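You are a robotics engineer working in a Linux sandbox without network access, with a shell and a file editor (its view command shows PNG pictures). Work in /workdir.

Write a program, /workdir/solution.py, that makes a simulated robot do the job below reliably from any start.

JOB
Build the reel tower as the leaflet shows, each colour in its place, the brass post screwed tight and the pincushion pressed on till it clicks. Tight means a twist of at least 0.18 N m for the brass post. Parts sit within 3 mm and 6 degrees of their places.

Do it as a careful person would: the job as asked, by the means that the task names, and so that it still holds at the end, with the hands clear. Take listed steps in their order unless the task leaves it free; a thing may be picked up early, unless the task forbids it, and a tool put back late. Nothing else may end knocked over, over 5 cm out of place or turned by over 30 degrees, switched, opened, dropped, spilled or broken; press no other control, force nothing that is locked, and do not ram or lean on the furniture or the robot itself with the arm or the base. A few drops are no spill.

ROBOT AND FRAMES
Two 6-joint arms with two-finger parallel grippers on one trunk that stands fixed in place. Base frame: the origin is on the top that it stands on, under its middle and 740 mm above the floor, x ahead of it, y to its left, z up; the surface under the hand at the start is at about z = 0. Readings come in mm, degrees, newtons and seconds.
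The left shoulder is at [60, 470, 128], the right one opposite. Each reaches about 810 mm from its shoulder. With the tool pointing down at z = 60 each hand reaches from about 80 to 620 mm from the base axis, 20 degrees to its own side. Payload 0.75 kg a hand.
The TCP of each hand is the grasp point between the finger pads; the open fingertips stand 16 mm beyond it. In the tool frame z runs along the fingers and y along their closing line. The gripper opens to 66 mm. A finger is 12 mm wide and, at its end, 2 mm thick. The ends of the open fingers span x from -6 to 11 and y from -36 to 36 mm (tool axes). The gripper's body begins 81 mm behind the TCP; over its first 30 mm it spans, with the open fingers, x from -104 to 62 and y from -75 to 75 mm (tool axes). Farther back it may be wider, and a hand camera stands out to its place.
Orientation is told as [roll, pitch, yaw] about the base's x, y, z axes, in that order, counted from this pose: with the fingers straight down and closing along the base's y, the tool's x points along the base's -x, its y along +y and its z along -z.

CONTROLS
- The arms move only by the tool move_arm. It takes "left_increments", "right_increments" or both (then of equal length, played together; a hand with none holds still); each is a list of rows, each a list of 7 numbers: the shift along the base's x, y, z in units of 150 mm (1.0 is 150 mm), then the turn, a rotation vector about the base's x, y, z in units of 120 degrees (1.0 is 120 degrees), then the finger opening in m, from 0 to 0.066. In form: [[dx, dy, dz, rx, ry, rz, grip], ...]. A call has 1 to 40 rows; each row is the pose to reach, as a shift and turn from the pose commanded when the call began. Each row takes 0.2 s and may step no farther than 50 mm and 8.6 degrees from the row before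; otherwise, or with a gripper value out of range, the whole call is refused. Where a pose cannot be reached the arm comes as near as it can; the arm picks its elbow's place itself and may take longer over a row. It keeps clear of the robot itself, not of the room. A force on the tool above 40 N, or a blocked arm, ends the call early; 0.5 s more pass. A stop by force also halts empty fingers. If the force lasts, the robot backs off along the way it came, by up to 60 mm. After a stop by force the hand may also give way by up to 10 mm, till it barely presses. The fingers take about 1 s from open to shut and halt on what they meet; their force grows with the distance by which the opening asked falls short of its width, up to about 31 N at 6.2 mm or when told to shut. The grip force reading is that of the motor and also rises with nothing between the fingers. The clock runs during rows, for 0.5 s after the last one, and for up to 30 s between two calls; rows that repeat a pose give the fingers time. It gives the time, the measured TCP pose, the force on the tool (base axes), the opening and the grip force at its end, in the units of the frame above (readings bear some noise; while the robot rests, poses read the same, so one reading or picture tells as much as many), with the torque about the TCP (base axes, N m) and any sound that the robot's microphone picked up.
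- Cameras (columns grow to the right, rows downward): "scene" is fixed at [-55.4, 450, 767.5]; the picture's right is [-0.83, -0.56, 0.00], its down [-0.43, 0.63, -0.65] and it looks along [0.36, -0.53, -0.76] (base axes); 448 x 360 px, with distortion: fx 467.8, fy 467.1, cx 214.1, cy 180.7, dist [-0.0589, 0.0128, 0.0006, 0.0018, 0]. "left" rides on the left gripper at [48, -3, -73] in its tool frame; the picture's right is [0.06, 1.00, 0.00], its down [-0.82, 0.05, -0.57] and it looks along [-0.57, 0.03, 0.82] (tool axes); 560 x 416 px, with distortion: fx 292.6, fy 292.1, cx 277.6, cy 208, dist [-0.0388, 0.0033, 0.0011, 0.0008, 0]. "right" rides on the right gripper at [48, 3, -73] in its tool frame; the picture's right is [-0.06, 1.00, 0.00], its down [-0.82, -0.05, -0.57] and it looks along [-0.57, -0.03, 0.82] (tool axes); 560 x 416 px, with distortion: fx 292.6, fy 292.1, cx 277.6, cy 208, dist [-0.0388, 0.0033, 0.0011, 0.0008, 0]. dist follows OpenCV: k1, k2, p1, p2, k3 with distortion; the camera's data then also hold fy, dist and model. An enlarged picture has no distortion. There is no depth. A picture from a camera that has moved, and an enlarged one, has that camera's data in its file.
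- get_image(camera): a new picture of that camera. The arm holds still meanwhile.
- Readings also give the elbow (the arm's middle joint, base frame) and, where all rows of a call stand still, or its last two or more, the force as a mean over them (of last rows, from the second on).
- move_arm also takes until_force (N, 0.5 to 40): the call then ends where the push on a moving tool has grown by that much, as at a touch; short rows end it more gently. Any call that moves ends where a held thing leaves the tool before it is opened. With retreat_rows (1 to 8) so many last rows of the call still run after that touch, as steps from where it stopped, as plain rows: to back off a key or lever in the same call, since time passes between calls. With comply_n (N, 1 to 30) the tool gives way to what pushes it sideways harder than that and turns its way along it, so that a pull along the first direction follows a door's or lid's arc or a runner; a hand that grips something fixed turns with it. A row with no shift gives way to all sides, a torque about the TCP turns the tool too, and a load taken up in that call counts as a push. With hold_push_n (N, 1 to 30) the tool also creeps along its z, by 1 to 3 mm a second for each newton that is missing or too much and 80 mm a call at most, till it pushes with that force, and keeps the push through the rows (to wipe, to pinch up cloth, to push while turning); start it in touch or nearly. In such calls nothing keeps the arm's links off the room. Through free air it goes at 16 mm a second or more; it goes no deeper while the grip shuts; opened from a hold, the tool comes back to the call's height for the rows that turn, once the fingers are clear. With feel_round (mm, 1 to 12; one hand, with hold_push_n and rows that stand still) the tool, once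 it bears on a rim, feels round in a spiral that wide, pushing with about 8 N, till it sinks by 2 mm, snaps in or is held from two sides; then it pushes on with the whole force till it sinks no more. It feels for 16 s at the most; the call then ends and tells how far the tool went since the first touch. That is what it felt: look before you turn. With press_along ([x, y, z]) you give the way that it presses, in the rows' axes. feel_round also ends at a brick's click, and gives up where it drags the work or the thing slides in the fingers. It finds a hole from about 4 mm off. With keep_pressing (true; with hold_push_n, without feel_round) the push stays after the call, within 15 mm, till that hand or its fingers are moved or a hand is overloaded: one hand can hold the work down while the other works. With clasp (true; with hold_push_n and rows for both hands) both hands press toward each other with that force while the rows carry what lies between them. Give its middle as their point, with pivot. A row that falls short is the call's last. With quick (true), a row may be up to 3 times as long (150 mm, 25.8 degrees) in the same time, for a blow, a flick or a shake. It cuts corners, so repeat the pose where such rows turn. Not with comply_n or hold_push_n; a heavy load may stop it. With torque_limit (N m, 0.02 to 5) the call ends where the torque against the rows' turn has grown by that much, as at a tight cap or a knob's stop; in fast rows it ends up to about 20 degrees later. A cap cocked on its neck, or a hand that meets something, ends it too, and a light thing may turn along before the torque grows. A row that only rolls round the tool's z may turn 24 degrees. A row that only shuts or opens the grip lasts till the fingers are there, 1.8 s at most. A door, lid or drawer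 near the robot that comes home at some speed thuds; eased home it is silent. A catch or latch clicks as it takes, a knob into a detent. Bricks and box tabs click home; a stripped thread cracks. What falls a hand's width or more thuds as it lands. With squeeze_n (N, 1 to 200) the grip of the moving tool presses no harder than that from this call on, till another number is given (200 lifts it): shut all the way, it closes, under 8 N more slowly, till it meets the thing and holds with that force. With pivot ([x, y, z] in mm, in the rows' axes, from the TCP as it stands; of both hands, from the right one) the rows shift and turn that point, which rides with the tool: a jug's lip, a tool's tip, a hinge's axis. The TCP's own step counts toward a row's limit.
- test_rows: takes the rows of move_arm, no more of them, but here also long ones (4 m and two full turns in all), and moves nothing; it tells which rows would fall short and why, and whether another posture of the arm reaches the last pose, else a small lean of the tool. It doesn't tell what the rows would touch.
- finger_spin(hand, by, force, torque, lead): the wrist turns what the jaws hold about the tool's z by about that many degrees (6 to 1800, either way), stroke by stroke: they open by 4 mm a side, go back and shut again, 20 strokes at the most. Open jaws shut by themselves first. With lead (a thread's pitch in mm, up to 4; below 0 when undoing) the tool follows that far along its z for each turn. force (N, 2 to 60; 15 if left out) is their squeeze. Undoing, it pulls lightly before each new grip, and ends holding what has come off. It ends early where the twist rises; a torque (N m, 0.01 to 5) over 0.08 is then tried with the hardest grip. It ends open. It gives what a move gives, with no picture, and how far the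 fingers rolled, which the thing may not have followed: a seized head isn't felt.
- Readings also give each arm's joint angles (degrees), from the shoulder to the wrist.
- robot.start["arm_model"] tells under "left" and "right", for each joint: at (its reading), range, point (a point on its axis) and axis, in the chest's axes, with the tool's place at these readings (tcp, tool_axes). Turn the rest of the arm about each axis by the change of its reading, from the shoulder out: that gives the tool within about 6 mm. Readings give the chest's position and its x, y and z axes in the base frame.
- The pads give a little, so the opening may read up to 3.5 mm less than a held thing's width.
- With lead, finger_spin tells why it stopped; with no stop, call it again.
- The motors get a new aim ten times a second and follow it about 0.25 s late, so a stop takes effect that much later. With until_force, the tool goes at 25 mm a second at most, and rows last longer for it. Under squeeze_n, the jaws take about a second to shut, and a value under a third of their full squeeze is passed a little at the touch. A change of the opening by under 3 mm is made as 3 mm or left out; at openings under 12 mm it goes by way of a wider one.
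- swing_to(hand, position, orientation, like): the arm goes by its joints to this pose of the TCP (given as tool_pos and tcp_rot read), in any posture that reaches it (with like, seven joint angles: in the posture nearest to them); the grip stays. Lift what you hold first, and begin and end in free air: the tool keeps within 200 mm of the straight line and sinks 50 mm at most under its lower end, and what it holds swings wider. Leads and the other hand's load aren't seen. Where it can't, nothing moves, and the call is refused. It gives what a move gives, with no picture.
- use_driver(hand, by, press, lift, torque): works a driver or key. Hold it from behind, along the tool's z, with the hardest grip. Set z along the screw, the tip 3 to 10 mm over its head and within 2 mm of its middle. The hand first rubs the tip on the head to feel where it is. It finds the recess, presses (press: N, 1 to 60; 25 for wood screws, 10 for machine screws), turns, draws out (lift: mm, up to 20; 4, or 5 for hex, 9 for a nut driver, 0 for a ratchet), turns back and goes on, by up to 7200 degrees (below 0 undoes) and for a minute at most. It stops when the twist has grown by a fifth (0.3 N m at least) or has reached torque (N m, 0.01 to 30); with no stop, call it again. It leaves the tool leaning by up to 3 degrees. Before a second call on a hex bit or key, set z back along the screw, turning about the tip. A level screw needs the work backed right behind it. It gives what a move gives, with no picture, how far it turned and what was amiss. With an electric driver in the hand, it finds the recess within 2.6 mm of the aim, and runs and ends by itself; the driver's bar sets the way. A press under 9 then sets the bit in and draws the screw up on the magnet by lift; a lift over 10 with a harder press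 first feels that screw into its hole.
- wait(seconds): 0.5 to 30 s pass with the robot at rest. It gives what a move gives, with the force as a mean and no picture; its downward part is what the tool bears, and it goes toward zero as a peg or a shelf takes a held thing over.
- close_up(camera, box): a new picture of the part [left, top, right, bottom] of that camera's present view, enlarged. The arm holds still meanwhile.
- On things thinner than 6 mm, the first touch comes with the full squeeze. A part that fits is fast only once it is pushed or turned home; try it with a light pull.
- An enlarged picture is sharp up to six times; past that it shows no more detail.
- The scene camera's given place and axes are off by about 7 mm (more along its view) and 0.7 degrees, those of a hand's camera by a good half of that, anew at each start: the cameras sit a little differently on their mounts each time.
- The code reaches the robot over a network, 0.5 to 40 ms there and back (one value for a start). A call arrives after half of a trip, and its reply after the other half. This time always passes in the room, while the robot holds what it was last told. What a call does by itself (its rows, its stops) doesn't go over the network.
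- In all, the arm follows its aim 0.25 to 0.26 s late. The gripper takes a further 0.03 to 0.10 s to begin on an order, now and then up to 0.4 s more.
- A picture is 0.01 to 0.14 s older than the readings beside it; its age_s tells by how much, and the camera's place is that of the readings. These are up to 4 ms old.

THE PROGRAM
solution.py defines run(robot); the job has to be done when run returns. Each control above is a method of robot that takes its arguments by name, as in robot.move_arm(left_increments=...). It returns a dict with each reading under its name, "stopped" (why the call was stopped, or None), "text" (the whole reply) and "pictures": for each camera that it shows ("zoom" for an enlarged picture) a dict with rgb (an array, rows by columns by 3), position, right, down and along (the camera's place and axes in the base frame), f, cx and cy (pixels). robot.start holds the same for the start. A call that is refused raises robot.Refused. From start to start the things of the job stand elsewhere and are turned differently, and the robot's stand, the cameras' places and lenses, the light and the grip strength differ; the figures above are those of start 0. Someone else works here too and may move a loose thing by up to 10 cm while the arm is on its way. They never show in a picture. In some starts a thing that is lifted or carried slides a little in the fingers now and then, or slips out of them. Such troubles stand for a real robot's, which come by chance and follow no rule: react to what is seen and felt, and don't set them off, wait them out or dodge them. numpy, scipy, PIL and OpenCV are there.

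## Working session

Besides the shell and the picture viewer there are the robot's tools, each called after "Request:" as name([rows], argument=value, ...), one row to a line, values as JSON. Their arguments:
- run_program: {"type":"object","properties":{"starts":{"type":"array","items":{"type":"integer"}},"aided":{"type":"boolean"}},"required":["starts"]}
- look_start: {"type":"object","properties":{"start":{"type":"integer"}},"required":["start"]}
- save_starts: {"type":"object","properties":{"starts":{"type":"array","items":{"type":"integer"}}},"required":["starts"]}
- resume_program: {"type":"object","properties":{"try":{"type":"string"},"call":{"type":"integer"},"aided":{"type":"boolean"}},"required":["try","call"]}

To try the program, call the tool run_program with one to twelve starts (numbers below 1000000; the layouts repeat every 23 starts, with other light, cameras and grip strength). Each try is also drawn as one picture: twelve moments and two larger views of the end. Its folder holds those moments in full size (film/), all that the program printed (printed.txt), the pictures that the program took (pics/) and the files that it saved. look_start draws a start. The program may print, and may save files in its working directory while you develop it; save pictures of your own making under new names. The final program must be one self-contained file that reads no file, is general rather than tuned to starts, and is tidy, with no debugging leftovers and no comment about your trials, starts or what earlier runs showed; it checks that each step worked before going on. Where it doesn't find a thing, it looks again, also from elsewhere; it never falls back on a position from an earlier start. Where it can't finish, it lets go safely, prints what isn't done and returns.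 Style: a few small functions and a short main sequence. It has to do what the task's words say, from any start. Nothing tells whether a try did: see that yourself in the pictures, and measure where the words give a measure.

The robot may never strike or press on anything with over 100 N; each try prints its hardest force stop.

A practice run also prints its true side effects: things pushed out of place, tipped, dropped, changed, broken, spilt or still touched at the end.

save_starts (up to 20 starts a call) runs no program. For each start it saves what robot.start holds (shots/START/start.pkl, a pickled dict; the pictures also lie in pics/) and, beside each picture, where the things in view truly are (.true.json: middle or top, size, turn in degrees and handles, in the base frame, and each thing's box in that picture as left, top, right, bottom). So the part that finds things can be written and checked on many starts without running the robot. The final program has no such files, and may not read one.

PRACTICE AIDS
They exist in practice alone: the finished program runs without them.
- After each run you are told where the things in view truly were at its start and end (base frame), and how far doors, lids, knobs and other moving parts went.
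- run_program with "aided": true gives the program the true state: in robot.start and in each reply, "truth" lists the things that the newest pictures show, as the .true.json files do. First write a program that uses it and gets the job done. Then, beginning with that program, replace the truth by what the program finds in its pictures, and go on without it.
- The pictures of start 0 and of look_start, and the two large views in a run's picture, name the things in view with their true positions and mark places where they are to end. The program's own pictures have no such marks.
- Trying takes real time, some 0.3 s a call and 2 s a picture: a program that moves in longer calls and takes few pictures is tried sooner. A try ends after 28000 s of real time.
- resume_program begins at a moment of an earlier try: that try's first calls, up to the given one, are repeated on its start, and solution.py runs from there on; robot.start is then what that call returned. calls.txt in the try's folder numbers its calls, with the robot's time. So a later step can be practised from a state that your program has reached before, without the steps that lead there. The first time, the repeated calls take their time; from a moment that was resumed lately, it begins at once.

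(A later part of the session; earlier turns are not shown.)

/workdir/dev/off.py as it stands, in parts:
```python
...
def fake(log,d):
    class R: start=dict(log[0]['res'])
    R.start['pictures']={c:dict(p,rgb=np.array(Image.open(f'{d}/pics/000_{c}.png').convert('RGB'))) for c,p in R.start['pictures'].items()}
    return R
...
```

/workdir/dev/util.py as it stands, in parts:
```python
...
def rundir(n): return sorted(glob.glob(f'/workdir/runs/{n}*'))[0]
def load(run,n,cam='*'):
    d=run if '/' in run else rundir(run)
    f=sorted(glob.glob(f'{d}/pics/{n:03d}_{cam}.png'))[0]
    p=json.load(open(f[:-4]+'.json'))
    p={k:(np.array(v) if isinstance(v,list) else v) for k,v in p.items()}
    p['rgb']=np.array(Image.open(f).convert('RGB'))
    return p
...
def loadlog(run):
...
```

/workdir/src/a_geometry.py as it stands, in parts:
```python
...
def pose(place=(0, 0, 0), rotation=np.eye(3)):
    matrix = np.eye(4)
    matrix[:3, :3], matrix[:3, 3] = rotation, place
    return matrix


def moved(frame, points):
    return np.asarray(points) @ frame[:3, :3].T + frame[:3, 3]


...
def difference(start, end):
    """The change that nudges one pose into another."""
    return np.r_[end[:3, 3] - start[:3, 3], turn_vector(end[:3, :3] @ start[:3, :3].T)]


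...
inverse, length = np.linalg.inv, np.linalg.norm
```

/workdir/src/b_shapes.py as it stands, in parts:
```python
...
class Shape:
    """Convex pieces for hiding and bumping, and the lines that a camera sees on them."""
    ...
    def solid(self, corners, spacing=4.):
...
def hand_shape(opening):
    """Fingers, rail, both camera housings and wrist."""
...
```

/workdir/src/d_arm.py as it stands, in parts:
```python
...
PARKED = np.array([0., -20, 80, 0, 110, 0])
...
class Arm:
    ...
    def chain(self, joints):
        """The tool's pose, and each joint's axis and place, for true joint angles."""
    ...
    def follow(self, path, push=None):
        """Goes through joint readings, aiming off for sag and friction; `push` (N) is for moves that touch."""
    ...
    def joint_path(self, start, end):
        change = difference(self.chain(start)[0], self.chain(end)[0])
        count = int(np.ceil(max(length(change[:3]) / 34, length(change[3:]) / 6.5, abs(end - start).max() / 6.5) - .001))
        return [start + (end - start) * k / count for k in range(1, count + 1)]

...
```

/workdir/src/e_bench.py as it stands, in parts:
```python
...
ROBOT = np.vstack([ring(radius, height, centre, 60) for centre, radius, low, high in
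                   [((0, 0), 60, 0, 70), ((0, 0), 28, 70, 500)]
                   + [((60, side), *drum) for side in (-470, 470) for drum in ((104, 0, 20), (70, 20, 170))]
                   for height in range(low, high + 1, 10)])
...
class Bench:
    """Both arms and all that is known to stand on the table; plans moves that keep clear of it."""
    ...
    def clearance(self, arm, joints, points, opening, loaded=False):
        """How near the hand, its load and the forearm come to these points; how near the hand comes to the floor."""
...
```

```bash
cd /workdir && python -c "
import sys; sys.path.insert(0,'dev')
from util import *
L=loadlog('023_start1')
for l in L:
    if l['n'] in (217,220,221,223,224): print(l['n'],l['res']['text'][:900],'\n')
F=pickle.load(open('runs/023_start1/follows.pkl','rb'))
for f in F:
    if 214<=f[-1]<=236: print(f[-1],f[1].round(1),(f[4]-f[1]).round(1),f[5][1].round(2))
"
```

```text
217 clock: 306.2
left_tool_pos: [311.1, 469.8, 386.7]
left_tcp_rot: [0.0, -10.4, -0.1]
left_contact_force: [-0.6, -0.3, -0.4]
left_wrist_torque: [-0.04, -0.01, 0.0]
left_grip_width: 65.9
left_finger_force: 0.1
left_joint angles: [0.0, -19.4, 0.0, 78.8, 0.1, 110.2, -0.1]
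left_elbow: [16.9, 470.0, 431.0]
right_tool_pos: [204.6, -397.6, 212.5]
right_tcp_rot: [-0.3, 13.2, 28.2]
right_contact_force: [-2.5, -1.1, -2.1]
right_wrist_torque: [-0.05, 0.13, -0.02]
right_grip_width: 65.9
right_finger_force: 0.0
right_joint angles: [27.3, -28.8, 0.0, 121.2, -0.5, 100.8, -1.1]
right_elbow: [-22.1, -511.9, 420.0]
right joints allow a turn about the tool's z of: [170.0, -170.0]
chest position: [0.0, -0.1, 128.1]
chest axes: [[1.0, 0.0, 0.0], [0.0, 1.0, 0.0], [0.0, 0.0, 1.0]] 

220 clock: 311.8
left_tool_pos: [311.2, 469.9, 386.7]
left_tcp_rot: [0.0, -10.4, 0.0]
left_contact_force: [-1.0, 0.3, 0.3]
left_wrist_torque: [-0.03, 0.0, -0.03]
left_grip_width: 65.9
left_finger_force: 0.1
left_joint angles: [0.0, -19.4, 0.0, 78.8, 0.0, 110.2, -0.1]
left_elbow: [16.9, 470.0, 431.0]
right_tool_pos: [193.5, -397.4, 133.9]
right_tcp_rot: [-5.0, -8.8, -80.7]
right_contact_force: [2.1, 1.7, 2.1]
right_wrist_torque: [-0.08, 0.16, 0.0]
right_grip_width: 43.9
right_finger_force: 0.1
right_joint angles: [35.9, -31.9, 0.0, 138.1, -5.6, 82.3, 118.1]
right_elbow: [-27.8, -533.1, 414.1]
right joints allow a turn about the tool's z of: [50.0, -290.0]
chest position: [0.0, -0.1, 128.1]
chest axes: [[1.0, 0.0, 0.0], [0.0, 1.0, 0.0], [0.0, 0.0, 1.0]] 

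221 clock: 313.5
left_tool_pos: [311.2, 469.9, 386.7]
left_tcp_rot: [0.0, -10.4, 0.0]
left_contact_force: [-0.5, -0.5, 0.0]
left_wrist_torque: [-0.04, 0.02, -0.05]
left_grip_width: 65.9
left_finger_force: 0.1
left_joint angles: [0.0, -19.4, 0.0, 78.8, 0.0, 110.2, -0.1]
left_elbow: [16.9, 470.0, 431.0]
right_tool_pos: [194.4, -396.1, 92.0]
right_tcp_rot: [0.7, -9.8, -104.1]
right_contact_force: [0.2, 0.7, 2.4]
right_wrist_torque: [-0.02, 0.18, -0.08]
right_grip_width: 43.9
right_finger_force: 0.0
right_joint angles: [37.3, -29.0, 0.0, 144.8, -6.9, 71.6, 143.9]
right_elbow: [-14.2, -527.0, 418.9]
right joints allow a turn about the tool's z of: [30.0, -320.0]
chest position: [0.0, -0.1, 128.1]
chest axes: [[1.0, 0.0, 0.0], [0.0, 1.0, 0.0], [0.0, 0.0, 1.0]] 

223 clock: 314.7
left_tool_pos: [311.2, 469.9, 386.7]
left_tcp_rot: [0.0, -10.4, 0.0]
left_contact_force: [-0.8, -0.8, 0.5]
left_wrist_torque: [-0.02, -0.01, 0.0]
left_grip_width: 65.9
left_finger_force: 0.0
left_joint angles: [0.0, -19.4, 0.0, 78.8, 0.0, 110.2, -0.1]
left_elbow: [16.9, 470.0, 431.0]
right_tool_pos: [193.2, -401.3, 69.4]
right_tcp_rot: [1.0, -10.5, -104.5]
right_contact_force: [-0.1, 0.2, 2.4]
right_wrist_torque: [-0.04, 0.17, -0.06]
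right_grip_width: 43.9
right_finger_force: 0.0
right_joint angles: [37.0, -26.7, 0.0, 148.3, -7.9, 66.3, 145.1]
right_elbow: [-5.0, -519.1, 423.0]
right hand out of reach, approached as far as the arm can: row 3 (row 3: the arm would meet the robot's body; short by 7.0 mm and 0.0 degrees)
right joints allow a turn about the tool's z of: [30.0, 0.0]
chest position: [0.0, -0.1, 128.1]
chest axes: [[1.0, 0.0, 0.0], [0.0, 1.0, 0.0], [0.0, 0.0, 1.0]] 

224 clock: 315.4
left_tool_pos: [311.2, 469.9, 386.7]
left_tcp_rot: [0.0, -10.4, 0.0]
left_contact_force: [0.1, 0.0, -0.5]
left_wrist_torque: [-0.02, -0.02, -0.03]
left_grip_width: 65.9
left_finger_force: 0.0
left_joint angles: [0.0, -19.4, 0.0, 78.8, 0.0, 110.2, -0.1]
left_elbow: [16.9, 470.0, 431.0]
right_tool_pos: [193.1, -401.4, 69.1]
right_tcp_rot: [1.0, -10.5, -104.5]
right_contact_force: [0.4, -0.4, 3.5]
right_wrist_torque: [-0.08, 0.17, 0.0]
right_grip_width: 43.9
right_finger_force: 0.1
right_joint angles: [37.0, -26.7, 0.0, 148.3, -7.9, 66.2, 145.1]
right_elbow: [-5.0, -519.1, 423.0]
right joints allow a turn about the tool's z of: [30.0, 0.0]
chest position: [0.0, -0.1, 128.1]
chest axes: [[1.0, 0.0, 0.0], [0.0, 1.0, 0.0], [0.0, 0.0, 1.0]] 

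214 [56.5 16.7 95.9  0.4 53.5 -4.6] [-0.  -0.2  0.3 -0.2 -0.2 -0.1] [0.15 0.09 0.1 ]
215 [56.5 14.  95.   0.2 57.1 -4.8] [ 0.1  0.3 -0.2 -0.  -0.1  0.1] [0.15 0.1  0.1 ]
217 [ 27.4 -28.7 121.1  -0.5 101.1  -1.1] [-0.1 -0.2  0.1 -0.  -0.4  0.1] [0.15 0.1  0.1 ]
221 [ 37.8 -29.  144.8  -6.8  71.6 144.3] [-0.4 -0.1  0.1 -0.1 -0.  -0.1] [0.15 0.1  0.1 ]
223 [ 37.  -22.8 152.1  -9.   59.1 146. ] [ 0.1 -3.9 -3.8  1.1  7.2 -0.8] [0.15 0.1  0.1 ]
224 [ 37.  -22.8 152.1  -9.   59.1 146. ] [ 0.1 -3.9 -3.7  1.1  7.1 -0.8] [0.15 0.1  0.1 ]
225 [ 37.  -22.8 152.1  -9.   59.1 146. ] [ 0.  -3.9 -3.7  1.1  7.1 -0.9] [0.15 0.1  0.1 ]
226 [ 37.  -22.8 152.1  -9.   59.1 146. ] [ 0.7 -3.8 -3.7  0.8  7.1 -0.5] [0.15 0.1  0.1 ]
227 [ 37.  -22.8 152.1  -9.   59.1 146. ] [ 0.7 -3.4 -3.7  0.7  7.  -0.5] [0.15 0.1  0.1 ]
229 [ 37.5 -29.8 144.7  -7.9  73.3 144.2] [ 0.6 -1.3 -4.6  0.8  5.8 -0.4] [0.15 0.1  0.1 ]
231 [ 65.5  11.9  89.    1.3  66.  -10.9] [ 0.1  0.7 -6.4 -0.2  6.2  0.6] [0.15 0.1  0.1 ]
234 [ 65.7   9.4  94.8   1.9  61.3 -10.7] [ 0.2  0.4 -6.  -0.2  6.2  0.4] [0.16 0.1  0.11]
235 [ 65.7   9.4  94.8   1.9  61.3 -10.7] [ 0.2  0.2 -5.8 -0.2  6.   0.6] [0.16 0.1  0.11]
236 [ 65.7   9.4  94.8   1.9  61.3 -10.7] [ 0.2  0.2 -5.8 -0.2  6.   0.6] [0.16 0.1  0.11]
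```

```bash
cd /workdir && python -c "
import sys; sys.path.insert(0,'dev')
from util import *
import re,collections
C=collections.Counter()
for d in sorted(glob.glob('runs/02[0-3]_*'))+sorted(glob.glob('runs/01[5-9]_*')):
    try: L=pickle.load(open(d+'/log.pkl','rb'))
    except Exception as e: continue
    for l in L:
        t=l['res'].get('text','')
        for line in t.split('\n'):
            k=line.split(':')[0]
            if not re.match(r'(left|right)_|clock|chest|(left|right) joints allow',line): C[re.sub(r'[-0-9.]+','#',line)[:110]]+=1
        if 'out of reach' in t:
            s='right' if 'right hand out' in t else 'left'
            print(d,l['n'],l['res'][s+'_tool_pos'],l['res'][s+'_tcp_rot'],l['res'][s+'_joint angles'],[x for x in t.split('\n') if 'out of reach' in x][0][50:], [k for k in l['res'] if 'reach' in k])
for k,v in C.most_common(30): print(v,k)
"
```

```text
runs/020_start2 821 [180.7, -321.3, 50.8] [-1.4, -33.0, 36.6] [70.9, -40.5, 0.0, 166.6, -37.8, 32.3, 63.2] arm can: row 2 (row 2: the arm would meet the robot's body; short by 4.0 mm and 0.0 degrees) ['right hand out of reach, approached as far as the arm can']
runs/020_start2 882 [157.0, -311.6, 59.1] [-1.0, -55.6, 125.4] [6.6, -3.6, 0.0, 153.5, 50.0, 72.7, -152.9] arm can: row 5 (row 5: the arm would meet the robot's body; short by 4.0 mm and 0.0 degrees) ['right hand out of reach, approached as far as the arm can']
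runs/020_start2 918 [313.0, -490.3, 450.3] [0.5, -10.0, -0.1] [-5.7, -9.7, 0.0, 54.5, 1.8, 125.3, -4.5] arm can: row 1 (row 1: joint 5 at its end (1 is at the shoulder); short by 4.0 mm and 0.0 degrees) ['right hand out of reach, approached as far as the arm can']
runs/022_start12 1737 [-32.3, 72.5, 383.0] [3.9, -40.8, 62.2] [108.5, 29.6, 0.0, 24.8, -25.0, 91.9, 36.2] arm can: row 3 (row 3: the arm would meet the robot's body; short by 4.0 mm and 0.0 degrees) ['right hand out of reach, approached as far as the arm can']
runs/022_start12 1739 [-30.6, 68.3, 392.0] [4.3, -40.9, 61.7] [108.5, 31.0, 0.0, 20.1, -25.2, 94.8, 35.2] arm can: row 1 (row 1: the arm would meet the robot's body; short by 30.0 mm and 0.0 degrees) ['right hand out of reach, approached as far as the arm can']
runs/022_start12 1740 [-20.5, 79.2, 332.8] [2.9, -40.5, 61.7] [107.2, 22.1, 0.0, 48.3, -25.8, 78.1, 42.5] arm can: row 2 (row 2: the arm would meet the robot's body; short by 11.0 mm and 0.0 degrees) ['right hand out of reach, approached as far as the arm can']
runs/022_start12 1743 [-20.2, 78.4, 333.2] [3.2, -40.5, 61.2] [107.2, 21.8, 0.0, 48.7, -25.9, 77.9, 42.9] arm can: row 1 (row 1: the arm would meet the robot's body; short by 44.0 mm and 1.0 degrees) ['right hand out of reach, approached as far as the arm can']
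runs/022_start12 1744 [-20.3, 78.4, 333.2] [3.2, -40.5, 61.2] [107.2, 21.8, 0.0, 48.7, -25.9, 77.9, 42.9] arm can: row 1 (row 1: the arm would meet the robot's body; short by 44.0 mm and 1.0 degrees) ['right hand out of reach, approached as far as the arm can']
runs/022_start12 1747 [-20.3, 78.3, 333.3] [3.3, -40.6, 61.2] [107.2, 21.8, 0.0, 48.7, -25.9, 77.9, 43.0] arm can: row 1 (row 1: the arm would meet the robot's body; short by 43.0 mm and 4.0 degrees) ['right hand out of reach, approached as far as the arm can']
runs/022_start12 1748 [-20.3, 78.3, 333.4] [3.3, -40.6, 61.2] [107.2, 21.8, 0.0, 48.7, -25.9, 77.9, 43.0] arm can: row 1 (row 1: the arm would meet the robot's body; short by 30.0 mm and 0.0 degrees) ['right hand out of reach, approached as far as the arm can']
runs/022_start12 1751 [-20.4, 78.2, 333.5] [3.3, -40.6, 61.2] [107.2, 21.8, 0.0, 48.7, -25.9, 77.9, 43.0] arm can: row 1 (row 1: the arm would meet the robot's body; short by 45.0 mm and 1.0 degrees) ['right hand out of reach, approached as far as the arm can']
runs/022_start12 1752 [-20.4, 78.2, 333.5] [3.3, -40.6, 61.2] [107.2, 21.7, 0.0, 48.7, -25.9, 77.9, 43.0] arm can: row 1 (row 1: the arm would meet the robot's body; short by 28.0 mm and 0.0 degrees) ['right hand out of reach, approached as far as the arm can']
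runs/022_start12 1755 [-20.5, 78.1, 333.6] [3.3, -40.6, 61.2] [107.2, 21.7, 0.0, 48.7, -25.9, 77.9, 43.0] arm can: row 1 (row 1: the arm would meet the robot's body; short by 43.0 mm and 2.0 degrees) ['right hand out of reach, approached as far as the arm can']
runs/022_start12 1765 [-167.8, -17.7, 150.7] [21.2, -15.6, 79.4] [113.0, 14.5, 0.0, 89.7, 12.0, 52.0, 25.2] arm can: row 10 (row 10: the arm would meet the robot's body; short by 23.0 mm and 2.0 degrees) ['right hand out of reach, approached as far as the arm can']
runs/022_start12 1767 [-441.6, 57.6, 102.2] [33.1, -29.0, 87.2] [131.9, 65.6, 0.0, 14.5, 6.9, 57.5, 34.4] arm can: row 7 (row 7: the arm is stretched; short by 18.0 mm and 1.0 degrees) ['right hand out of reach, approached as far as the arm can']
runs/022_start12 1770 [-367.8, 39.5, -157.1] [31.9, -20.3, 80.8] [127.4, 70.1, 0.0, 55.1, 25.3, 20.4, 19.7] arm can: row 5 (row 5: joint 2 at its end (1 is at the shoulder); short by 4.0 mm and 0.0 degrees) ['right hand out of reach, approached as far as the arm can']
runs/022_start12 1771 [-186.3, -56.9, -60.7] [17.6, -20.2, 80.6] [120.2, 31.2, 0.0, 110.6, 6.7, 11.7, 30.2] arm can: row 10 (row 10: the arm would meet the robot's body; short by 33.0 mm and 3.0 degrees) ['right hand out of reach, approached as far as the arm can']
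runs/023_start1 223 [193.2, -401.3, 69.4] [1.0, -10.5, -104.5] [37.0, -26.7, 0.0, 148.3, -7.9, 66.3, 145.1] arm can: row 3 (row 3: the arm would meet the robot's body; short by 7.0 mm and 0.0 degrees) ['right hand out of reach, approached as far as the arm can']
runs/023_start1 246 [256.7, -22.4, 162.5] [4.8, 19.8, 75.7] [65.7, 49.7, 0.0, 26.2, 1.7, 124.4, -8.5] arm can: row 1 (row 1: joint 5 at its end (1 is at the shoulder); short by 3.0 mm and 2.0 degrees) ['right hand out of reach, approached as far as the arm can']
4086 # times; it has an f, cx and cy of its own
3862 taken
107 stops so far: #, the hardest at # N
60 hardest press of base, trunk or arm so far: # N
60 stops so far: #
25 stopped in row # (right hand): the torque grew by the amount asked; the commanded pose is now the measured one
19 heard: snap
17 fingers rolled: #
17 strokes: #
15 right hand out of reach, approached as far as the arm can: row # (row #: the arm would meet the robot's body; 
15 the right upper arm leant on something, up to # N
9 stopped in row # (right hand): the arm was blocked (upper arm on something outside); the commanded pose is now
6 stopped: the twist at the wrist rose to the torque asked for
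4 stopped in row # (right hand): the held thing left the tool; the commanded pose is now the measured one
4 stopped in row # (right hand): the force on the tool passed its limit at # N (the readings are from after the 
3 right hand out of reach, approached as far as the arm can: row # (row #: joint # at its end (# is at the shoul
2 heard: thud
1 stopped: the grip shut on nothing
1 stopped: the jaws are shut, and hold nothing
1 right hand out of reach, approached as far as the arm can: row # (row #: the arm is stretched; short by # mm a
1 stopped in row # (left hand): the held thing left the tool; the commanded pose is now the measured one
```

```bash
cd /workdir && cat src/b_shapes.py src/c_camera.py
```

```text
# ------------------------------------------------------------------ shapes

def ring(radius, height, centre=(0, 0), count=24):
    return radius * heading(np.arange(count) * 360 / count) + [*centre, height]


def flat(corners, height):
    return np.c_[corners, np.full(len(corners), height)]


def box_corners(*spans):
    return np.array(list(itertools.product(*spans)), float)


class Shape:
    """Convex pieces for hiding and bumping, and the lines that a camera sees on them."""

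    def __init__(self):
        self.planes, self.pieces, self.cones, self.domes = [], [], [], []
        self.corners, self.points, self.tangents, self.creases, self.skin, self.normals = np.zeros((6, 0, 3))

    def solid(self, corners, spacing=4.):
        hull = ConvexHull(corners)
        self.planes.append(np.unique(hull.equations.round(5), axis=0))
        self.pieces.append(corners[hull.vertices])
        self.corners = np.vstack(self.pieces)
        if spacing:
            triangles, random = corners[hull.simplices], np.random.default_rng(0)
            areas = length(np.cross(triangles[:, 1] - triangles[:, 0], triangles[:, 2] - triangles[:, 0]), axis=1)
            chosen = random.choice(len(areas), int(hull.area / spacing ** 2) + 1, p=areas / areas.sum())
            self.skin = np.r_[self.skin, np.einsum("ij,ijk->ik", random.dirichlet([1, 1, 1], len(chosen)), triangles[chosen])]
            self.normals = np.r_[self.normals, hull.equations[chosen, :3]]
        return self

    def turned(self, *profile, outlined=True):
        """A convex turned piece from its (radius, height) profile."""
        self.cones += list(zip(profile, profile[1:])) if outlined else []
        return self.solid(np.vstack([ring(radius, height) for radius, height in profile]))

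    def dome(self, radius, rise, height):
        """A squashed ball whose middle is at this height."""
        self.domes.append((height * Z, np.array([radius, radius, rise])))
        return self.turned(*[(radius * np.cos(angle), height + rise * np.sin(angle)) for angle in np.arange(-.5, 1.5, .2)], outlined=False)

    def prism(self, corners, low, high, spacing=4.):
        return self.solid(np.r_[flat(corners, low), flat(corners, high)], spacing)

    def line(self, points, tangents):
        self.points, self.tangents = np.r_[self.points, points], np.r_[self.tangents, unit(tangents)]
        return self

    def circle(self, radius, height, centre=(0, 0)):
        points = ring(radius, height, centre, int(np.clip(3 * radius, 20, 120)))
        return self.line(points, np.cross(Z, points - [*centre, height]))

    def crease(self, radius, height):
        """A soft round edge, which shows only where it is part of the outline."""
        self.creases = np.r_[self.creases, ring(radius, height)]
        return self

    def edges(self, corners, closed=True, spacing=2.):
        for start, end in list(zip(corners, np.roll(corners, -1, 0)))[:None if closed else -1]:
            count = int(length(end - start) / spacing)
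            steps = (np.arange(count)[:, None] + 1) / (count + 1)
            self.line(start + steps * (end - start), np.tile(end - start, (count, 1)))
        return self

    def lines_from(self, eye):
        """Points and tangents of the lines, with the outlines of turned pieces as this eye sees them."""
        creases = self.creases[self.distance(self.creases + 2 * unit(self.creases - eye)) > -.1] if self.planes else self.creases
        points, tangents = [self.points, creases], [self.tangents, unit(np.cross(Z, creases))]
        for (low_radius, low), (high_radius, high) in self.cones:
            cosine = (low_radius + (high_radius - low_radius) * (eye[2] - low) / (high - low)) / (length(eye[:2]) + 1e-6)
            if abs(cosine) < .97:
                count = int(abs(high - low) / 1.6) + 1
                steps = (np.arange(count)[:, None] + .5) / count
                for side in heading(bearing(eye) + np.degrees(np.arccos(cosine)) * np.array([1, -1])):
                    start, end = low_radius * side + low * Z, high_radius * side + high * Z
                    points.append(start + steps * (end - start))
                    tangents.append(np.tile(unit(end - start), (count, 1)))
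        for middle, radii in self.domes:
            sight = (eye - middle) / radii
            rim = moved(pose(sight / (sight @ sight), axes(sight, X + Y)), ring(np.sqrt(1 - 1 / (sight @ sight)), 0, count=48))
            points.append(middle + rim * radii)
            tangents.append(unit(np.cross(sight, rim) * radii))
        return np.vstack(points), np.vstack(tangents)

    def distance(self, points):
        """About how far the points lie outside."""
        return np.min([(points @ planes[:, :3].T + planes[:, 3]).max(-1) for planes in self.planes], 0)

    def hides(self, eye, points):
        """Which of the points lie behind or inside, as seen from the eye."""
        hidden = np.zeros(len(points), bool)
        if not self.planes:
            return hidden
        middle, rays = self.corners.mean(0), points - eye
        nearest = eye + rays * (rays @ (middle - eye) / (rays ** 2).sum(1)).clip(0, 1)[:, None]
        near = length(nearest - middle, axis=1) < length(self.corners - middle, axis=1).max()
        points = points[near]
        for planes in self.planes if near.any() else []:
            height = points @ planes[:, :3].T + planes[:, 3] + .12
            slope = (eye - points) @ planes[:, :3].T + 1e-9
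            crossing = -height / slope
            enters, leaves = np.where(slope < 0, crossing, 0).max(1), np.where(slope > 0, crossing, 1).min(1)
            hidden[near] |= np.maximum(enters, 0) < np.minimum(leaves, 1)
        return hidden


def fingers(opening, margin=0.):
    """The two fingers in the tool's frame, grown by a margin."""
    shape = Shape()
    sections = [(16, -1.5, 10.5, 0, 2.5), (-22, -19, 18, 1.5, 19), (-48, -30, 30, 3, 28), (-62, -31, 31, 4, 29)]
    for side in (1, -1):
        shape.solid(np.vstack([box_corners((back - margin, front + margin),
                                           (side * (opening / 2 + inner - margin), side * (opening / 2 + outer + margin)),
                                           [height + margin]) for height, back, front, inner, outer in sections]), 0)
    return shape


def triangle(side, corner):
    """Corners of a triangle with cut corners, one of them on x; its sides and cuts lie that far from the middle."""
    half = (side - corner / 2) / np.sin(np.radians(60))
    return np.array([(corner * heading(angle) + sign * half * heading(angle + 90))[:2]
                     for angle in (0, 120, 240) for sign in (-1, 1)])


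SOCKET, TENON = triangle(6.2, 10), triangle(5.8, 9.4)
FOOT_HOLES, TIER_HOLES = 66.3 * heading(np.arange(5) * 72.), 37 * heading(np.arange(3) * 120.)
MAT, MAT_TOP, FOOT_HEIGHT = np.array([[-125, -390], [205, 390]]), 9., 26.
RACK_HOLES = box_corners((-27.5, 27.5), (-72, -24, 24, 72), [0])


def foot_shape():
    """The round foot; its origin is the middle of its top, and its diamond lies toward -x."""
    shape = Shape().turned((85.05, -FOOT_HEIGHT), (85.05, 0), outlined=False).circle(85.05, 0).edges(flat(SOCKET, 0))
    for hole in FOOT_HOLES:
        shape.circle(4.2, 0, hole[:2])
    return shape.edges(flat([(-61.65, 0), (-69.25, 12.7), (-76.85, 0), (-69.25, -12.7)], 0))


def slab_shape(half_x, half_y, height, hole_radius, holes):
    """The rack for the pegs, or the small block beside it."""
    corners = np.array([(1, 1), (-1, 1), (-1, -1), (1, -1)]) * [half_x, half_y]
    shape = Shape().prism(corners, 0, height).edges(flat(corners, height)).edges(flat(corners, 0))
    for hole in holes:
        shape.circle(hole_radius, height, hole[:2])
    return shape


def mat_shape():
    """The edges of the mat, about the foot that is fixed on it."""
    shape = Shape()
    for inset, height in (0, -FOOT_HEIGHT - MAT_TOP), (0, -FOOT_HEIGHT), (4, -FOOT_HEIGHT):
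        low, high = MAT + [[inset], [-inset]]
        shape.edges(flat([low, (high[0], low[1]), high, (low[0], high[1])], height))
    return shape


def peg_shape():
    return Shape().turned((3, 0), (4, 1.7), (4, 60.3), (3, 62)).circle(3, 0).circle(3, 62).crease(4, 1.7).crease(4, 60.3)


def reel_shape():
    shape = Shape().turned((13, 0), (13, 3)).turned((12.2, 3), (12.2, 41)).turned((13, 41), (13, 44))
    for radius, height in [(13, .4), (11.85, 0), (5.4, 0), (12.25, 3)]:
        shape.circle(radius, height).circle(radius, 44 - height)
    return shape


def column_shape():
    shape = Shape().turned((15, 13), (15, 21), (12.5, 25)).turned((12.5, 25), (12.5, 76))
    shape.turned((12.5, 76), (15, 80), (15, 88)).turned((2.95, 101.5), (2.95, 113.8), (2, 115))
    for radius, height in [(15, 13), (15, 21), (12.5, 25), (15, 80), (15, 88), (2, 115)]:
        shape.circle(radius, height)
    for low, high in (0, 13), (88, 101.5):
        shape.prism(TENON, low, high).edges(flat(TENON, low + .2)).edges(flat(TENON, high - .2))
        for corner in TENON:
            shape.edges(np.array([[*corner, low], [*corner, high]]), closed=False)
    return shape


def tier_shape():
    shape = Shape().turned((20, 0), (20, 14), outlined=False).edges(flat(SOCKET, 14))
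    for hole in TIER_HOLES:
        arc = hole + 15 * heading(bearing(hole) + np.linspace(-90, 90, 19))
        roots = arc[[0, -1]] - .64 * hole
        shape.prism(np.r_[arc, roots][:, :2], 0, 14).circle(4.2, 14, hole[:2])
        for level in (0 * Z, 14 * Z):
            shape.line(arc + level, np.cross(Z, arc - hole))
            for side in (0, -1):
                shape.edges(np.array([roots[side], arc[side]]) + level, closed=False)
    return shape


def post_shape():
    shape = Shape().turned((11, 0), (11, 16), (7, 20)).turned((7, 20), (7, 30)).turned((7, 30), (11, 34))
    shape.turned((13, 34), (13, 52)).turned((4, 52), (4, 59), (3, 60))
    for radius, height in [(3.8, 0), (11, 0), (11, 16), (13, 34), (13, 52), (3, 60)]:
        shape.circle(radius, height)
    return shape


def cushion_shape():
    return Shape().turned((20, 0), (20, 12), (19.5, 12.5)).circle(20, 0).circle(19.55, 12.5).dome(19.9, 14.3, 18)


@functools.cache
def hand_shape(opening):
    """Fingers, rail, both camera housings and wrist."""
    shape = fingers(opening)
    for spans in [((-35, 35), (-77, 77), (-125, -74)), ((-112, -30), (-26, 26), (-140, -85)),
                  ((30, 64), (-12, 12), (-98, -72)), ((-38, 38), (-38, 38), (-240, -125))]:
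        shape.solid(box_corners(*spans), 0)
    return shape


def tilted(place, azimuth=0, tilt=0):
    """A tool pose that points down and leans toward an azimuth; at a positive tilt the camera is underneath."""
    return pose(place, turn(azimuth * Z) @ turn(-tilt * Y) @ TOOL_DOWN)


@dataclasses.dataclass(eq=False)
class Kind:
    """What parts of one make have in common."""
    shape: Shape
    grips: list = ()          # tool poses in the part's frame
    lying_grips: list = ()    # more of them, for a part on its side
    step: int = 15            # a grip may go round the part's axis by multiples of this
    symmetry: int = 15        # the part is the same after a turn of this much
    reversible: bool = False  # both ends are alike
    flat: bool = False        # it does not lie on its side, and things may lie on it
    weight: float = .1        # N

    def middle(self):
        return (self.shape.corners[:, 2].min() + self.shape.corners[:, 2].max()) / 2 * Z

    def width(self, grip):
        """How wide the part is between the pads."""
        points = moved(inverse(grip), self.shape.skin)
        return 2 * abs(points[(abs(points[:, 0] - 4.5) < 8) & (abs(points[:, 2] - 8) < 9), 1]).max(initial=0)

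    def flip(self):
        """Turns the part end for end."""
        return pose(2 * self.middle, turn(180 * X))

    def radius(self):
        return length(self.shape.corners - self.middle, axis=1).max()


def grips_at(place, azimuth=0, pad=(3, 0, 9), tilts=(0, 12, 24, 34, 44, 54, -24, -36, -46, -56)):
    """Tool poses that put this point of the pads at a place."""
    return [tilted(place, azimuth, tilt) @ inverse(pose(pad)) for tilt in tilts]


def cross_grips(heights, depth, tilts=(90, 72, 108, -90, -72, -108)):
    """Grips across a part at these heights, in which the fingertips reach only so far past its axis."""
    grips = [grip for height in heights for grip in grips_at(height * Z, tilts=tilts)]
    ways = [np.sign(grip[0, 2]) * X for grip in grips]
    return [shifted(grip, way * (depth - (moved(grip, [(-1.5, 0, 16), (10.5, 0, 16)]) @ way).max())) for grip, way in zip(grips, ways)]


FOOT = Kind(foot_shape(), symmetry=72, flat=True)
MAT_EDGES = mat_shape()
RACK = Kind(slab_shape(42, 86.5, 12.5, 4.6, RACK_HOLES), symmetry=180, flat=True)
BLOCK = Kind(slab_shape(20.5, 20.5, 14, 10.5, [0 * X]), symmetry=90, flat=True)
PEG = Kind(peg_shape(), grips_at(44 * Z), cross_grips([44], 4.5, (54, 64, -56, -66)) + cross_grips([14, 31], 4.5),
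           reversible=True, weight=0)
REEL = Kind(reel_shape(), grips_at(27 * Z), cross_grips([12, 22], 8) + [pose(22 * Z, axes(-X, Z)) @ pose([-4.5, 0, -14])],
            reversible=True)
COLUMN = Kind(column_shape(), grips_at(83 * Z), cross_grips([17, 35, 55, 83], 8), symmetry=120, weight=.3)
TIER = Kind(tier_shape(), grips_at((31, 0, 7.5), 180, (4, 0, 11.5)) + grips_at((31, 0, 7.5), 0, (4, 0, 11.5)),
            step=120, symmetry=120, flat=True)
POST = Kind(post_shape(), grips_at(42 * Z), cross_grips([40, 10], 7), weight=1.6)
CUSHION = Kind(cushion_shape(), grips_at(8 * Z, 0, (3, 0, 11)))


@dataclasses.dataclass(eq=False)
class Part:
    name: str
    kind: Kind
    colour: str
    frame: np.ndarray = None  # None while it is not known
    last: np.ndarray = None   # where it was before that
    loose: bool = True

    def forget(self):
        if self.frame is not None:
            self.last, self.frame = self.middle, None

    @property
    def middle(self):
        return moved(self.frame, self.kind.middle)

    @property
    def lying(self):
        return bool(abs(self.frame[2, 2]) < .7)

    @property
    def corners(self):
        return moved(self.frame, self.kind.shape.corners)

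    def distance(self, points):
        return self.kind.shape.distance(moved(inverse(self.frame), points))


# ------------------------------------------------------------------ pictures

class View:
    """A picture with the calibrated pose of its camera."""

    def __init__(self, picture, frame, occluders=(), grey=None):
        self.rgb, self.grey = picture["rgb"].astype(np.float32), grey
        self.frame, self.eye, self.occluders = frame, frame[:3, 3], list(occluders)
        self.focal = np.array([picture["f"], picture.get("fy", picture["f"])])
        self.middle = np.array([picture["cx"], picture["cy"]])
        self.distortion = np.array(picture.get("dist", np.zeros(5)), float)
        self.size = np.array(self.rgb.shape[1::-1])

    def move(self, correction):
        self.frame = correction @ self.frame
        self.eye, self.occluders = self.frame[:3, 3], [(shape, correction @ frame) for shape, frame in self.occluders]

    def project(self, points):
        local = (points - self.eye) @ self.frame[:3, :3]
        a, b = (local[..., k] / np.maximum(local[..., 2], 1) for k in (0, 1))
        a, b = np.clip(a, -2, 2), np.clip(b, -2, 2)
        k1, k2, p1, p2, _ = self.distortion
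        square = a * a + b * b
        gain = 1 + k1 * square + k2 * square ** 2
        return self.middle + self.focal * np.stack([a * gain + 2 * p1 * a * b + p2 * (square + 2 * a * a),
                                                    b * gain + 2 * p2 * a * b + p1 * (square + 2 * b * b)], -1)

    def hit(self, pixels, height):
        """Where the rays through these pixels come down to a height."""
        flat_ = (pixels - self.middle) / self.focal
        flat_ = flat_ * (1 - self.distortion[0] * (flat_ ** 2).sum(-1, keepdims=True))
        rays = flat_ @ self.frame[:3, :2].T + self.frame[:3, 2]
        return self.eye + rays * (height - self.eye[2]) / np.minimum(rays[..., 2:], -.05)

    def shows(self, pixels, margin=2):
        return ((pixels > margin) & (pixels < self.size - 1 - margin)).all(-1)

    def colours(self, pixels):
        grid = pixels.reshape(-1, pixels.shape[-2], 2).astype(np.float32)
        found = cv2.remap(self.rgb, grid, None, cv2.INTER_CUBIC, borderMode=cv2.BORDER_REPLICATE)
        return found.reshape(pixels.shape[:-1] + (3,))

    def scale(self, point):
        """Pixels to the millimetre at a point."""
        return self.focal[0] / max((point - self.eye) @ self.frame[:3, 2], 1)

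    def hidden(self, points, others=()):
        hidden = np.zeros(len(points), bool)
        for shape, frame in [*self.occluders, *others]:
            back = inverse(frame)
            hidden |= shape.hides(moved(back, self.eye), moved(back, points))
        return hidden


class EdgeScan:
    """The edges that a picture shows across the lines of a shape, within `reach` mm of where they should be."""

    STEPS = 30

    def __init__(self, view, shape, frame, reach, others=()):
        points, tangents = shape.lines_from(moved(inverse(frame), view.eye))
        points, tangents = moved(frame, points), tangents @ frame[:3, :3].T
        seen = view.shows(view.project(points)) & ~view.hidden(points, [(shape, frame), *others])
        self.points, tangents = points[seen], tangents[seen]
        self.pixels = view.project(self.points)
        along = unit(view.project(self.points + .1 * tangents) - self.pixels)
        self.across = along[:, ::-1] * [1, -1]
        self.scale = view.scale(frame[:3, 3])
        self.step = max(reach * self.scale / self.STEPS, .4)
        self.slopes = np.stack([((view.project(moved(nudged(pose(frame[:3, 3]), change), self.points - frame[:3, 3]))
                                  - self.pixels) * self.across).sum(1) / (.01 * self.step) for change in .01 * np.eye(6)], 1)
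        self.strength, self.place = self.find_edges(view, along) if seen.any() else np.zeros((2, 0, 2 * self.STEPS + 1))

    def find_edges(self, view, along):
        """For each point and step across its line: how sure an edge is there, and exactly where."""
        steps = np.arange(-self.STEPS, self.STEPS + 1)
        grid = self.pixels[:, None] + self.across[:, None] * (steps * self.step)[:, None]
        spread = np.clip(.35 * self.scale, .7, 4)
        profile = np.mean([view.colours(grid + along[:, None] * spread * k) for k in (-1, -.5, 0, .5, 1)], 0)
        blur = max(.8 / self.step, .8)
        change = gaussian_filter1d(profile, blur, axis=1, order=1) * blur
        slope, contrast = length(change, axis=2), length(change / (profile.clip(0) + 25), axis=2)
        before, after = np.roll(slope, 1, 1), np.roll(slope, -1, 1)
        peak = (slope > before) & (slope >= after) & view.shows(grid, 1) & (abs(steps) < self.STEPS)
        sure = contrast ** 2 / (contrast ** 2 + .035 ** 2) * (.6 + .4 * contrast / (contrast + .1))
        return peak * sure, steps + (before - after) / np.minimum(2 * (before - 2 * slope + after), -1e-6)


def freedom(frame, pivot, spread):
    """The ways in which a pose may be off: by so much along and about the axes of a pivot."""
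    directions, lever = pivot[:3, :3].T, frame[:3, 3] - pivot[:3, 3]
    return np.r_[np.c_[directions, np.zeros((3, 3))], np.c_[np.cross(np.radians(directions), lever), directions]].T * spread


def fit(shape, frame, views, spread, reaches, others=(), jump=np.zeros(6)):
    """The pose near `frame` at which the shape's lines lie on the pictures' edges.

    `spread` holds the likely error of `frame`: six numbers, or a matrix whose columns are the ways it may be off.
    The search begins `jump` times these away.
    """
    ways = np.diag(spread) if np.ndim(spread) == 1 else np.asarray(spread)
    amounts, random = jump, np.random.default_rng(0)
    for reach in reaches:
        scans = [EdgeScan(view, shape, nudged(frame, ways @ amounts), reach, others) for view in views]
        strength, place, slopes = (np.vstack([getattr(scan, name) for scan in scans]) for name in ("strength", "place", "slopes"))
        if len(strength) >= 10:
            amounts = best_amounts(strength, place, slopes @ ways, amounts, random)
    return nudged(frame, ways @ amounts)


def borne_out(shape, frame, views, others=()):
    """For each visible point on the shape's lines: whether a picture shows an edge there."""
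    scans = [EdgeScan(view, shape, frame, 1, others) for view in views]
    near = np.concatenate([(scan.strength * (abs(scan.place) * scan.step < max(.25 * scan.scale, .8))).max(1) for scan in scans])
    return near > .25 if len(near) >= 10 else np.zeros(10, bool)


def fit_widely(shape, frame, views, pivot, spread, reaches, others=(), further=()):
    """The best of several fits, as a line easily settles on the wrong edge, and the share of the lines borne out.

    They begin at `frame`, on all sides of it, and at any `further` poses, till one is beyond doubt.
    """
    sideways = unit(views[-1].frame[:3, 1::-1].T @ freedom(frame, pivot, spread)[:3])
    jumps = [np.zeros(6)] + [size * way for size in (1.1, -1.1, 2.2, -2.2) for way in sideways]
    results = []
    for start, jump in [(frame, jump) for jump in jumps] + [(start, jumps[0]) for start in further]:
        found = fit(shape, start, views, freedom(start, pivot, spread), reaches, others, jump)
        matches = borne_out(shape, found, views, others)
        results.append(((matches - .35).sum() * (1.1 if start is frame else 1), found, matches.mean()))
        if max(results, key=lambda result: result[0])[2] > np.interp(len(results), [0, len(jumps) - 1, len(jumps)], [.88, .88, .75]):
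            break
    return max(results, key=lambda result: result[0])[1:]


def best_amounts(strength, place, slopes, amounts, random):
    """Searches the scans for the change that puts most points on edges, first at random and then by least squares."""
    steps, rows = EdgeScan.STEPS, np.arange(len(strength))
    identity, change = np.eye(len(amounts)), np.zeros(len(amounts))
    normal = slopes.T @ slopes / len(slopes)
    for width in (5, 3.5, 2.5, 1.7):
        offsets = np.arange(-round(3 * width), round(3 * width) + 1)
        near = grey_dilation(np.log(strength + 1e-9), structure=[-.5 * (offsets / width) ** 2], mode="constant", cval=-20)
        near = np.exp(near).astype(np.float32)
        scatter = np.linalg.cholesky(inverse(identity + normal / (width ** 2 / 2) ** 2))
        tries = change + random.normal(size=(1200, len(change))) @ scatter.T * random.uniform(0, 1.2, (1200, 1))
        index = np.float32(tries) @ np.float32(slopes.T)
        index = (index.clip(-steps, steps) + (steps + .5)).astype(np.int32) + np.int32(rows * near.shape[1])
        scores = near.take(index).sum(1) - .01 * len(rows) * ((amounts + tries) ** 2).sum(1)
        change = tries[scores.argmax()]
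    for width in (2.5, 2, 1.5, 1.5, 1.5):
        weights = strength * np.exp(-.5 * ((place - (slopes @ change)[:, None]) / width) ** 2)
        chosen = weights.argmax(1)
        weights = weights[rows, chosen, None] * slopes / (4 * width ** 2)
        change = np.linalg.solve(weights.T @ slopes + identity, weights.T @ place[rows, chosen] - amounts)
    return amounts + change
```

```bash
cd /workdir && cat src/a_geometry.py | sed -n 1,96p; cat build.sh; cat > dev/exp9.py <<'EOF'
def body(robot):
    B=Bench(robot);rs=np.random.default_rng(1);data=[]
    B.surveyed=True;B.foot.frame=pose([300,-120,35])
    for a in B.arms: a.follow(a.joint_path(a.joints,PARKED))
    arm=B.right
    home=np.array([20.,-10,90,0,80,0]);arm.follow(arm.joint_path(arm.joints,home))
    while len(data)<700:
        near=len(data)%3>0
        q=rs.uniform([-60,-40,150,-90,12,-168],[110,40,172,90,122,168]) if near else rs.uniform([85,-20,14,-90,12,-168],[122,66,110,90,122,168])
        T=arm.chain(q)[0]
        if T[2,3]<10 or T[2,2]>-.3: continue
        s=q.copy()
        if near: s[2]=105;s[1]=min(q[1],10)
        else: s[0]=50
        path=[home+(s-home)*k/10 for k in range(1,11)]+[s+(q-s)*k/30 for k in range(1,31)]
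        rows=[[*(c[:3]/150),*(c[3:]/120),.04] for c in (difference(arm.aim,arm.chain(p)[0]) for p in path)]
        try: r=robot.r.test_rows(right_increments=rows);t=r['text']
        except robot.Refused as e: t='REFUSED '+str(e)
        data.append((near,np.array(path),t))
        if len(data)<6: print(t)
    pickle.dump(data,open('selfhit.pkl','wb'))
EOF
./build.sh dev/common.py dev/exp9.py
```

```text
"""Builds the reel tower of the leaflet with two soft arms and their hand cameras.

Lengths are in mm and angles in degrees. A pose is a 4 x 4 matrix in the base frame.
"""
import contextlib
import dataclasses
import functools
import itertools

import cv2
import numpy as np
from scipy.ndimage import gaussian_filter1d, grey_dilation
from scipy.optimize import least_squares
from scipy.spatial import ConvexHull, KDTree
from scipy.spatial.transform import Rotation

X, Y, Z = np.eye(3)
TOOL_DOWN = np.diag([-1., 1, -1])


class Trouble(Exception):
    """A step did not work out."""


# ------------------------------------------------------------------ geometry

def turn(vector):
    """Rotation matrix of a rotation vector."""
    return Rotation.from_rotvec(np.array(vector, float), degrees=True).as_matrix()


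def turn_vector(matrix):
    return Rotation.from_matrix(matrix).as_rotvec(degrees=True)


def pose(place=(0, 0, 0), rotation=np.eye(3)):
    matrix = np.eye(4)
    matrix[:3, :3], matrix[:3, 3] = rotation, place
    return matrix


def moved(frame, points):
    return np.asarray(points) @ frame[:3, :3].T + frame[:3, 3]


def nudged(frame, change):
    """The pose shifted by change[:3] and turned about its own origin by change[3:]."""
    return pose(frame[:3, 3] + change[:3], turn(change[3:]) @ frame[:3, :3])


def shifted(frame, shift):
    return pose(frame[:3, 3] + shift, frame[:3, :3])


def difference(start, end):
    """The change that nudges one pose into another."""
    return np.r_[end[:3, 3] - start[:3, 3], turn_vector(end[:3, :3] @ start[:3, :3].T)]


def unit(vectors):
    return vectors / (np.linalg.norm(vectors, axis=-1, keepdims=True) + 1e-12)


def heading(angles):
    """Level unit vectors at these angles from x."""
    angles = np.radians(angles)
    return np.stack([np.cos(angles), np.sin(angles), 0 * angles], -1)


def bearing(vector):
    return np.degrees(np.arctan2(vector[1], vector[0]))


def angle_between(first, second):
    return np.degrees(np.arccos(np.clip(unit(first) @ unit(second), -1, 1)))


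def axes(along, across):
    """Rotation whose z is `along` and whose y is as near as can be to `across`."""
    along = unit(np.asarray(along, float))
    first = unit(np.cross(across, along))
    return np.column_stack([first, np.cross(along, first), along])


def spun(frame, angle):
    return frame @ pose(rotation=turn(angle * Z))


def turned_like(frame, model, symmetry):
    """A pose, turned about its axis as far toward a model's turn as the symmetry allows."""
    upright = Rotation.align_vectors([frame[:3, 2]], [model[:3, 2]])[0].as_matrix()
    angle = bearing(upright @ model[:3, 0] @ frame[:3, :3])
    return spun(frame, angle if symmetry < 120 else symmetry * round(angle / symmetry))


inverse, length = np.linalg.inv, np.linalg.norm
#!/bin/bash
# usage: build.sh extra.py...   (development build)
cat src/[a-y]_*.py dev/rec.py "$@" > solution.py
python3 -m py_compile solution.py
```

Request:
run_program(starts=[1])

```text
start 1: the program ran to its end; ended at 14 s after 705 calls; force stops 0; side effects: none; picture: runs/024_start1/film.png
truly, at the start (base frame, mm): reel peg middle [255.0, 300.0, 40.0], turned -90.0 degrees; silk reel middle [495.0, -46.0, 31.0], turned -34.0 degrees; reel peg middle [255.0, 252.0, 40.0], turned -90.0 degrees; silk reel middle [275.0, -458.0, 13.0], turned -177.0 degrees; reel peg middle [255.0, 204.0, 40.0], turned -90.0 degrees; silk reel middle [450.0, -296.0, 31.0], turned 123.0 degrees; reel peg middle [255.0, 156.0, 40.0], turned -90.0 degrees; silk reel middle [240.0, 122.0, 31.0], turned 64.0 degrees; reel peg middle [310.0, 300.0, 40.0], turned -90.0 degrees; silk reel middle [192.0, -406.0, 31.0], turned 66.0 degrees; reel peg middle [310.0, 252.0, 40.0], turned -90.0 degrees; silk reel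 middle [315.0, -286.0, 31.0], turned -90.0 degrees; reel peg middle [310.0, 204.0, 40.0], turned -90.0 degrees; silk reel middle [243.0, -276.0, 31.0], turned -23.0 degrees; reel peg middle [310.0, 156.0, 40.0], turned -90.0 degrees; silk reel middle [299.0, 100.0, 31.0], turned -38.0 degrees
truly, at the end (base frame, mm): reel peg middle [255.0, 300.0, 40.0], turned -90.0 degrees; silk reel middle [495.0, -46.0, 31.0], turned -34.0 degrees; reel peg middle [255.0, 252.0, 40.0], turned -90.0 degrees; silk reel middle [275.0, -458.0, 13.0], turned -177.0 degrees; reel peg middle [255.0, 204.0, 40.0], turned -90.0 degrees; silk reel middle [450.0, -296.0, 31.0], turned 123.0 degrees; reel peg middle [255.0, 156.0, 40.0], turned -90.0 degrees; silk reel middle [240.0, 122.0, 31.0], turned 64.0 degrees; reel peg middle [310.0, 300.0, 40.0], turned -90.0 degrees; silk reel middle [192.0, -406.0, 31.0], turned 66.0 degrees; reel peg middle [310.0, 252.0, 40.0], turned -90.0 degrees; silk reel middle [315.0, -286.0, 31.0], turned -90.0 degrees; reel peg middle [310.0, 204.0, 40.0], turned -90.0 degrees; silk reel middle [243.0, -276.0, 31.0], turned -23.0 degrees; reel peg middle [310.0, 156.0, 40.0], turned -90.0 degrees; silk reel middle [299.0, 100.0, 31.0], turned -38.0 degrees
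right hand would fall short: row 40 (row 40: the arm would meet the robot's body; short by 12.0 mm and 1.0 degrees; another posture of the arm reaches the last pose)
right hand would fall short: row 10, 11, 12, 13, 14, 15, 16, 17, 18, 19, 20, 21, 22, 23, 24, 25, 26, 27, 28, 29, 30, 31, 32, 33, 34, 35, 36, 37, 38, 39, 40 (row 10: joint 6 at its end (1 is at the shoulder); short by 5.0 mm and 26.0 degrees; no clear posture reaches the last pose from here)
right hand would fall short: row 36, 37, 38, 39, 40 (row 36: the arm would meet the robot's body; short by 6.0 mm and 1.0 degrees; no clear posture reaches the last pose from here; it does with the tool turned by [-21.0, -21.0, 3.0] degrees about the base axes)
right hand would fall short: row 36, 37, 38, 39, 40 (row 36: the arm would meet the robot's body; short by 7.0 mm and 1.0 degrees; no clear posture reaches the last pose from here; it does with the tool turned by [6.0, 13.0, 3.0] degrees about the base axes)
right hand would fall short: row 37, 38, 39, 40 (row 37: the arm would meet the robot's body; short by 7.0 mm and 1.0 degrees; no clear posture reaches the last pose from here; it does with the tool turned by [-21.0, -19.0, -9.0] degrees about the base axes)
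```

```bash
cd /workdir && cat > dev/t9.py <<'EOF'
import sys;sys.path.insert(0,'/workdir/dev')
exec(open('/workdir/dev/off.py').read())
import re
D=pickle.load(open('runs/024_start1/selfhit.pkl','rb'))
log=loadlog('024_start1');R=fake(log,rundir('024_start1'));B=Bench(R);B.surveyed=True;B.foot.frame=pose([300,-120,35]);arm=B.right
S=[]
for near,path,t in D:
    m=re.search(r'\(row (\d+): ([^;]*);',t)
    if m is None: S.append((near,path[-1],0));continue
    k=int(m.group(1))
    if 'body' in m.group(2) and k>11:
        S.append((near,path[k-1],1));S.append((near,path[k-2],0))
def seg(p,a,b):
    d=b-a;return length(p-a-((p-a)@d/(d@d)).clip(0,1)[:,None]*d,axis=1)
H=hand_shape(40)
pts=np.vstack([Shape().solid(p,8).skin for p in H.pieces])
def feats(q):
    T,ax,pl=arm.chain(q);P=moved(T,pts)
    up=seg(P,pl[1],pl[2]-60*(pl[2]-pl[1]-300*np.cross(ax[1],-np.cross(ax[1],pl[2]-pl[1]))/1e9)/1e9).min()
    return B.clearance(arm,q,ROBOT,40)[0],up,length(P-pl[1],axis=1).min()
if __name__=='__main__':
  for near in (True,False):
    for hit in (1,0):
        F=np.array([[*feats(q),q[2]] for n,q,h in S if n==near and h==hit])
        print(near,hit,len(F));print(np.percentile(F,[0,2,10,50,90,98,100],axis=0).T)
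EOF
OMP_NUM_THREADS=1 python dev/t9.py
```

```text
True 1 230
[[-25.43 -22.3  -13.52   0.23  19.34  29.83  40.  ]
 [ 14.43  31.28  45.86  73.35 108.78 125.61 130.65]
 [ 14.43  36.05  49.1   77.01 111.5  130.67 138.33]
 [134.44 137.52 141.55 152.82 164.44 168.18 171.14]]
True 0 399
[[-63.58 -22.8  -10.77   9.84  39.18  40.    40.  ]
 [ 22.23  42.87  55.53  90.65 126.31 137.33 143.39]
 [ 22.23  48.17  60.62  94.02 133.64 150.5  168.88]
 [132.6  136.64 142.91 153.85 162.71 167.21 170.54]]
False 1 100
[[-41.91 -41.5  -40.69 -25.06  -6.78  -1.62   1.1 ]
 [175.39 203.6  215.67 240.95 247.41 252.55 254.96]
 [311.24 320.3  349.86 443.13 524.48 533.98 546.76]
 [ 14.47  15.06  26.72  71.75 100.02 105.79 109.68]]
False 0 199
[[-41.79 -41.36 -39.48 -11.79  40.    40.    40.  ]
 [154.54 182.16 199.9  239.76 248.08 254.   256.07]
 [235.33 292.25 348.31 450.   522.64 535.01 546.76]
 [ 14.47  17.05  25.03  63.7   98.08 105.61 109.68]]
```

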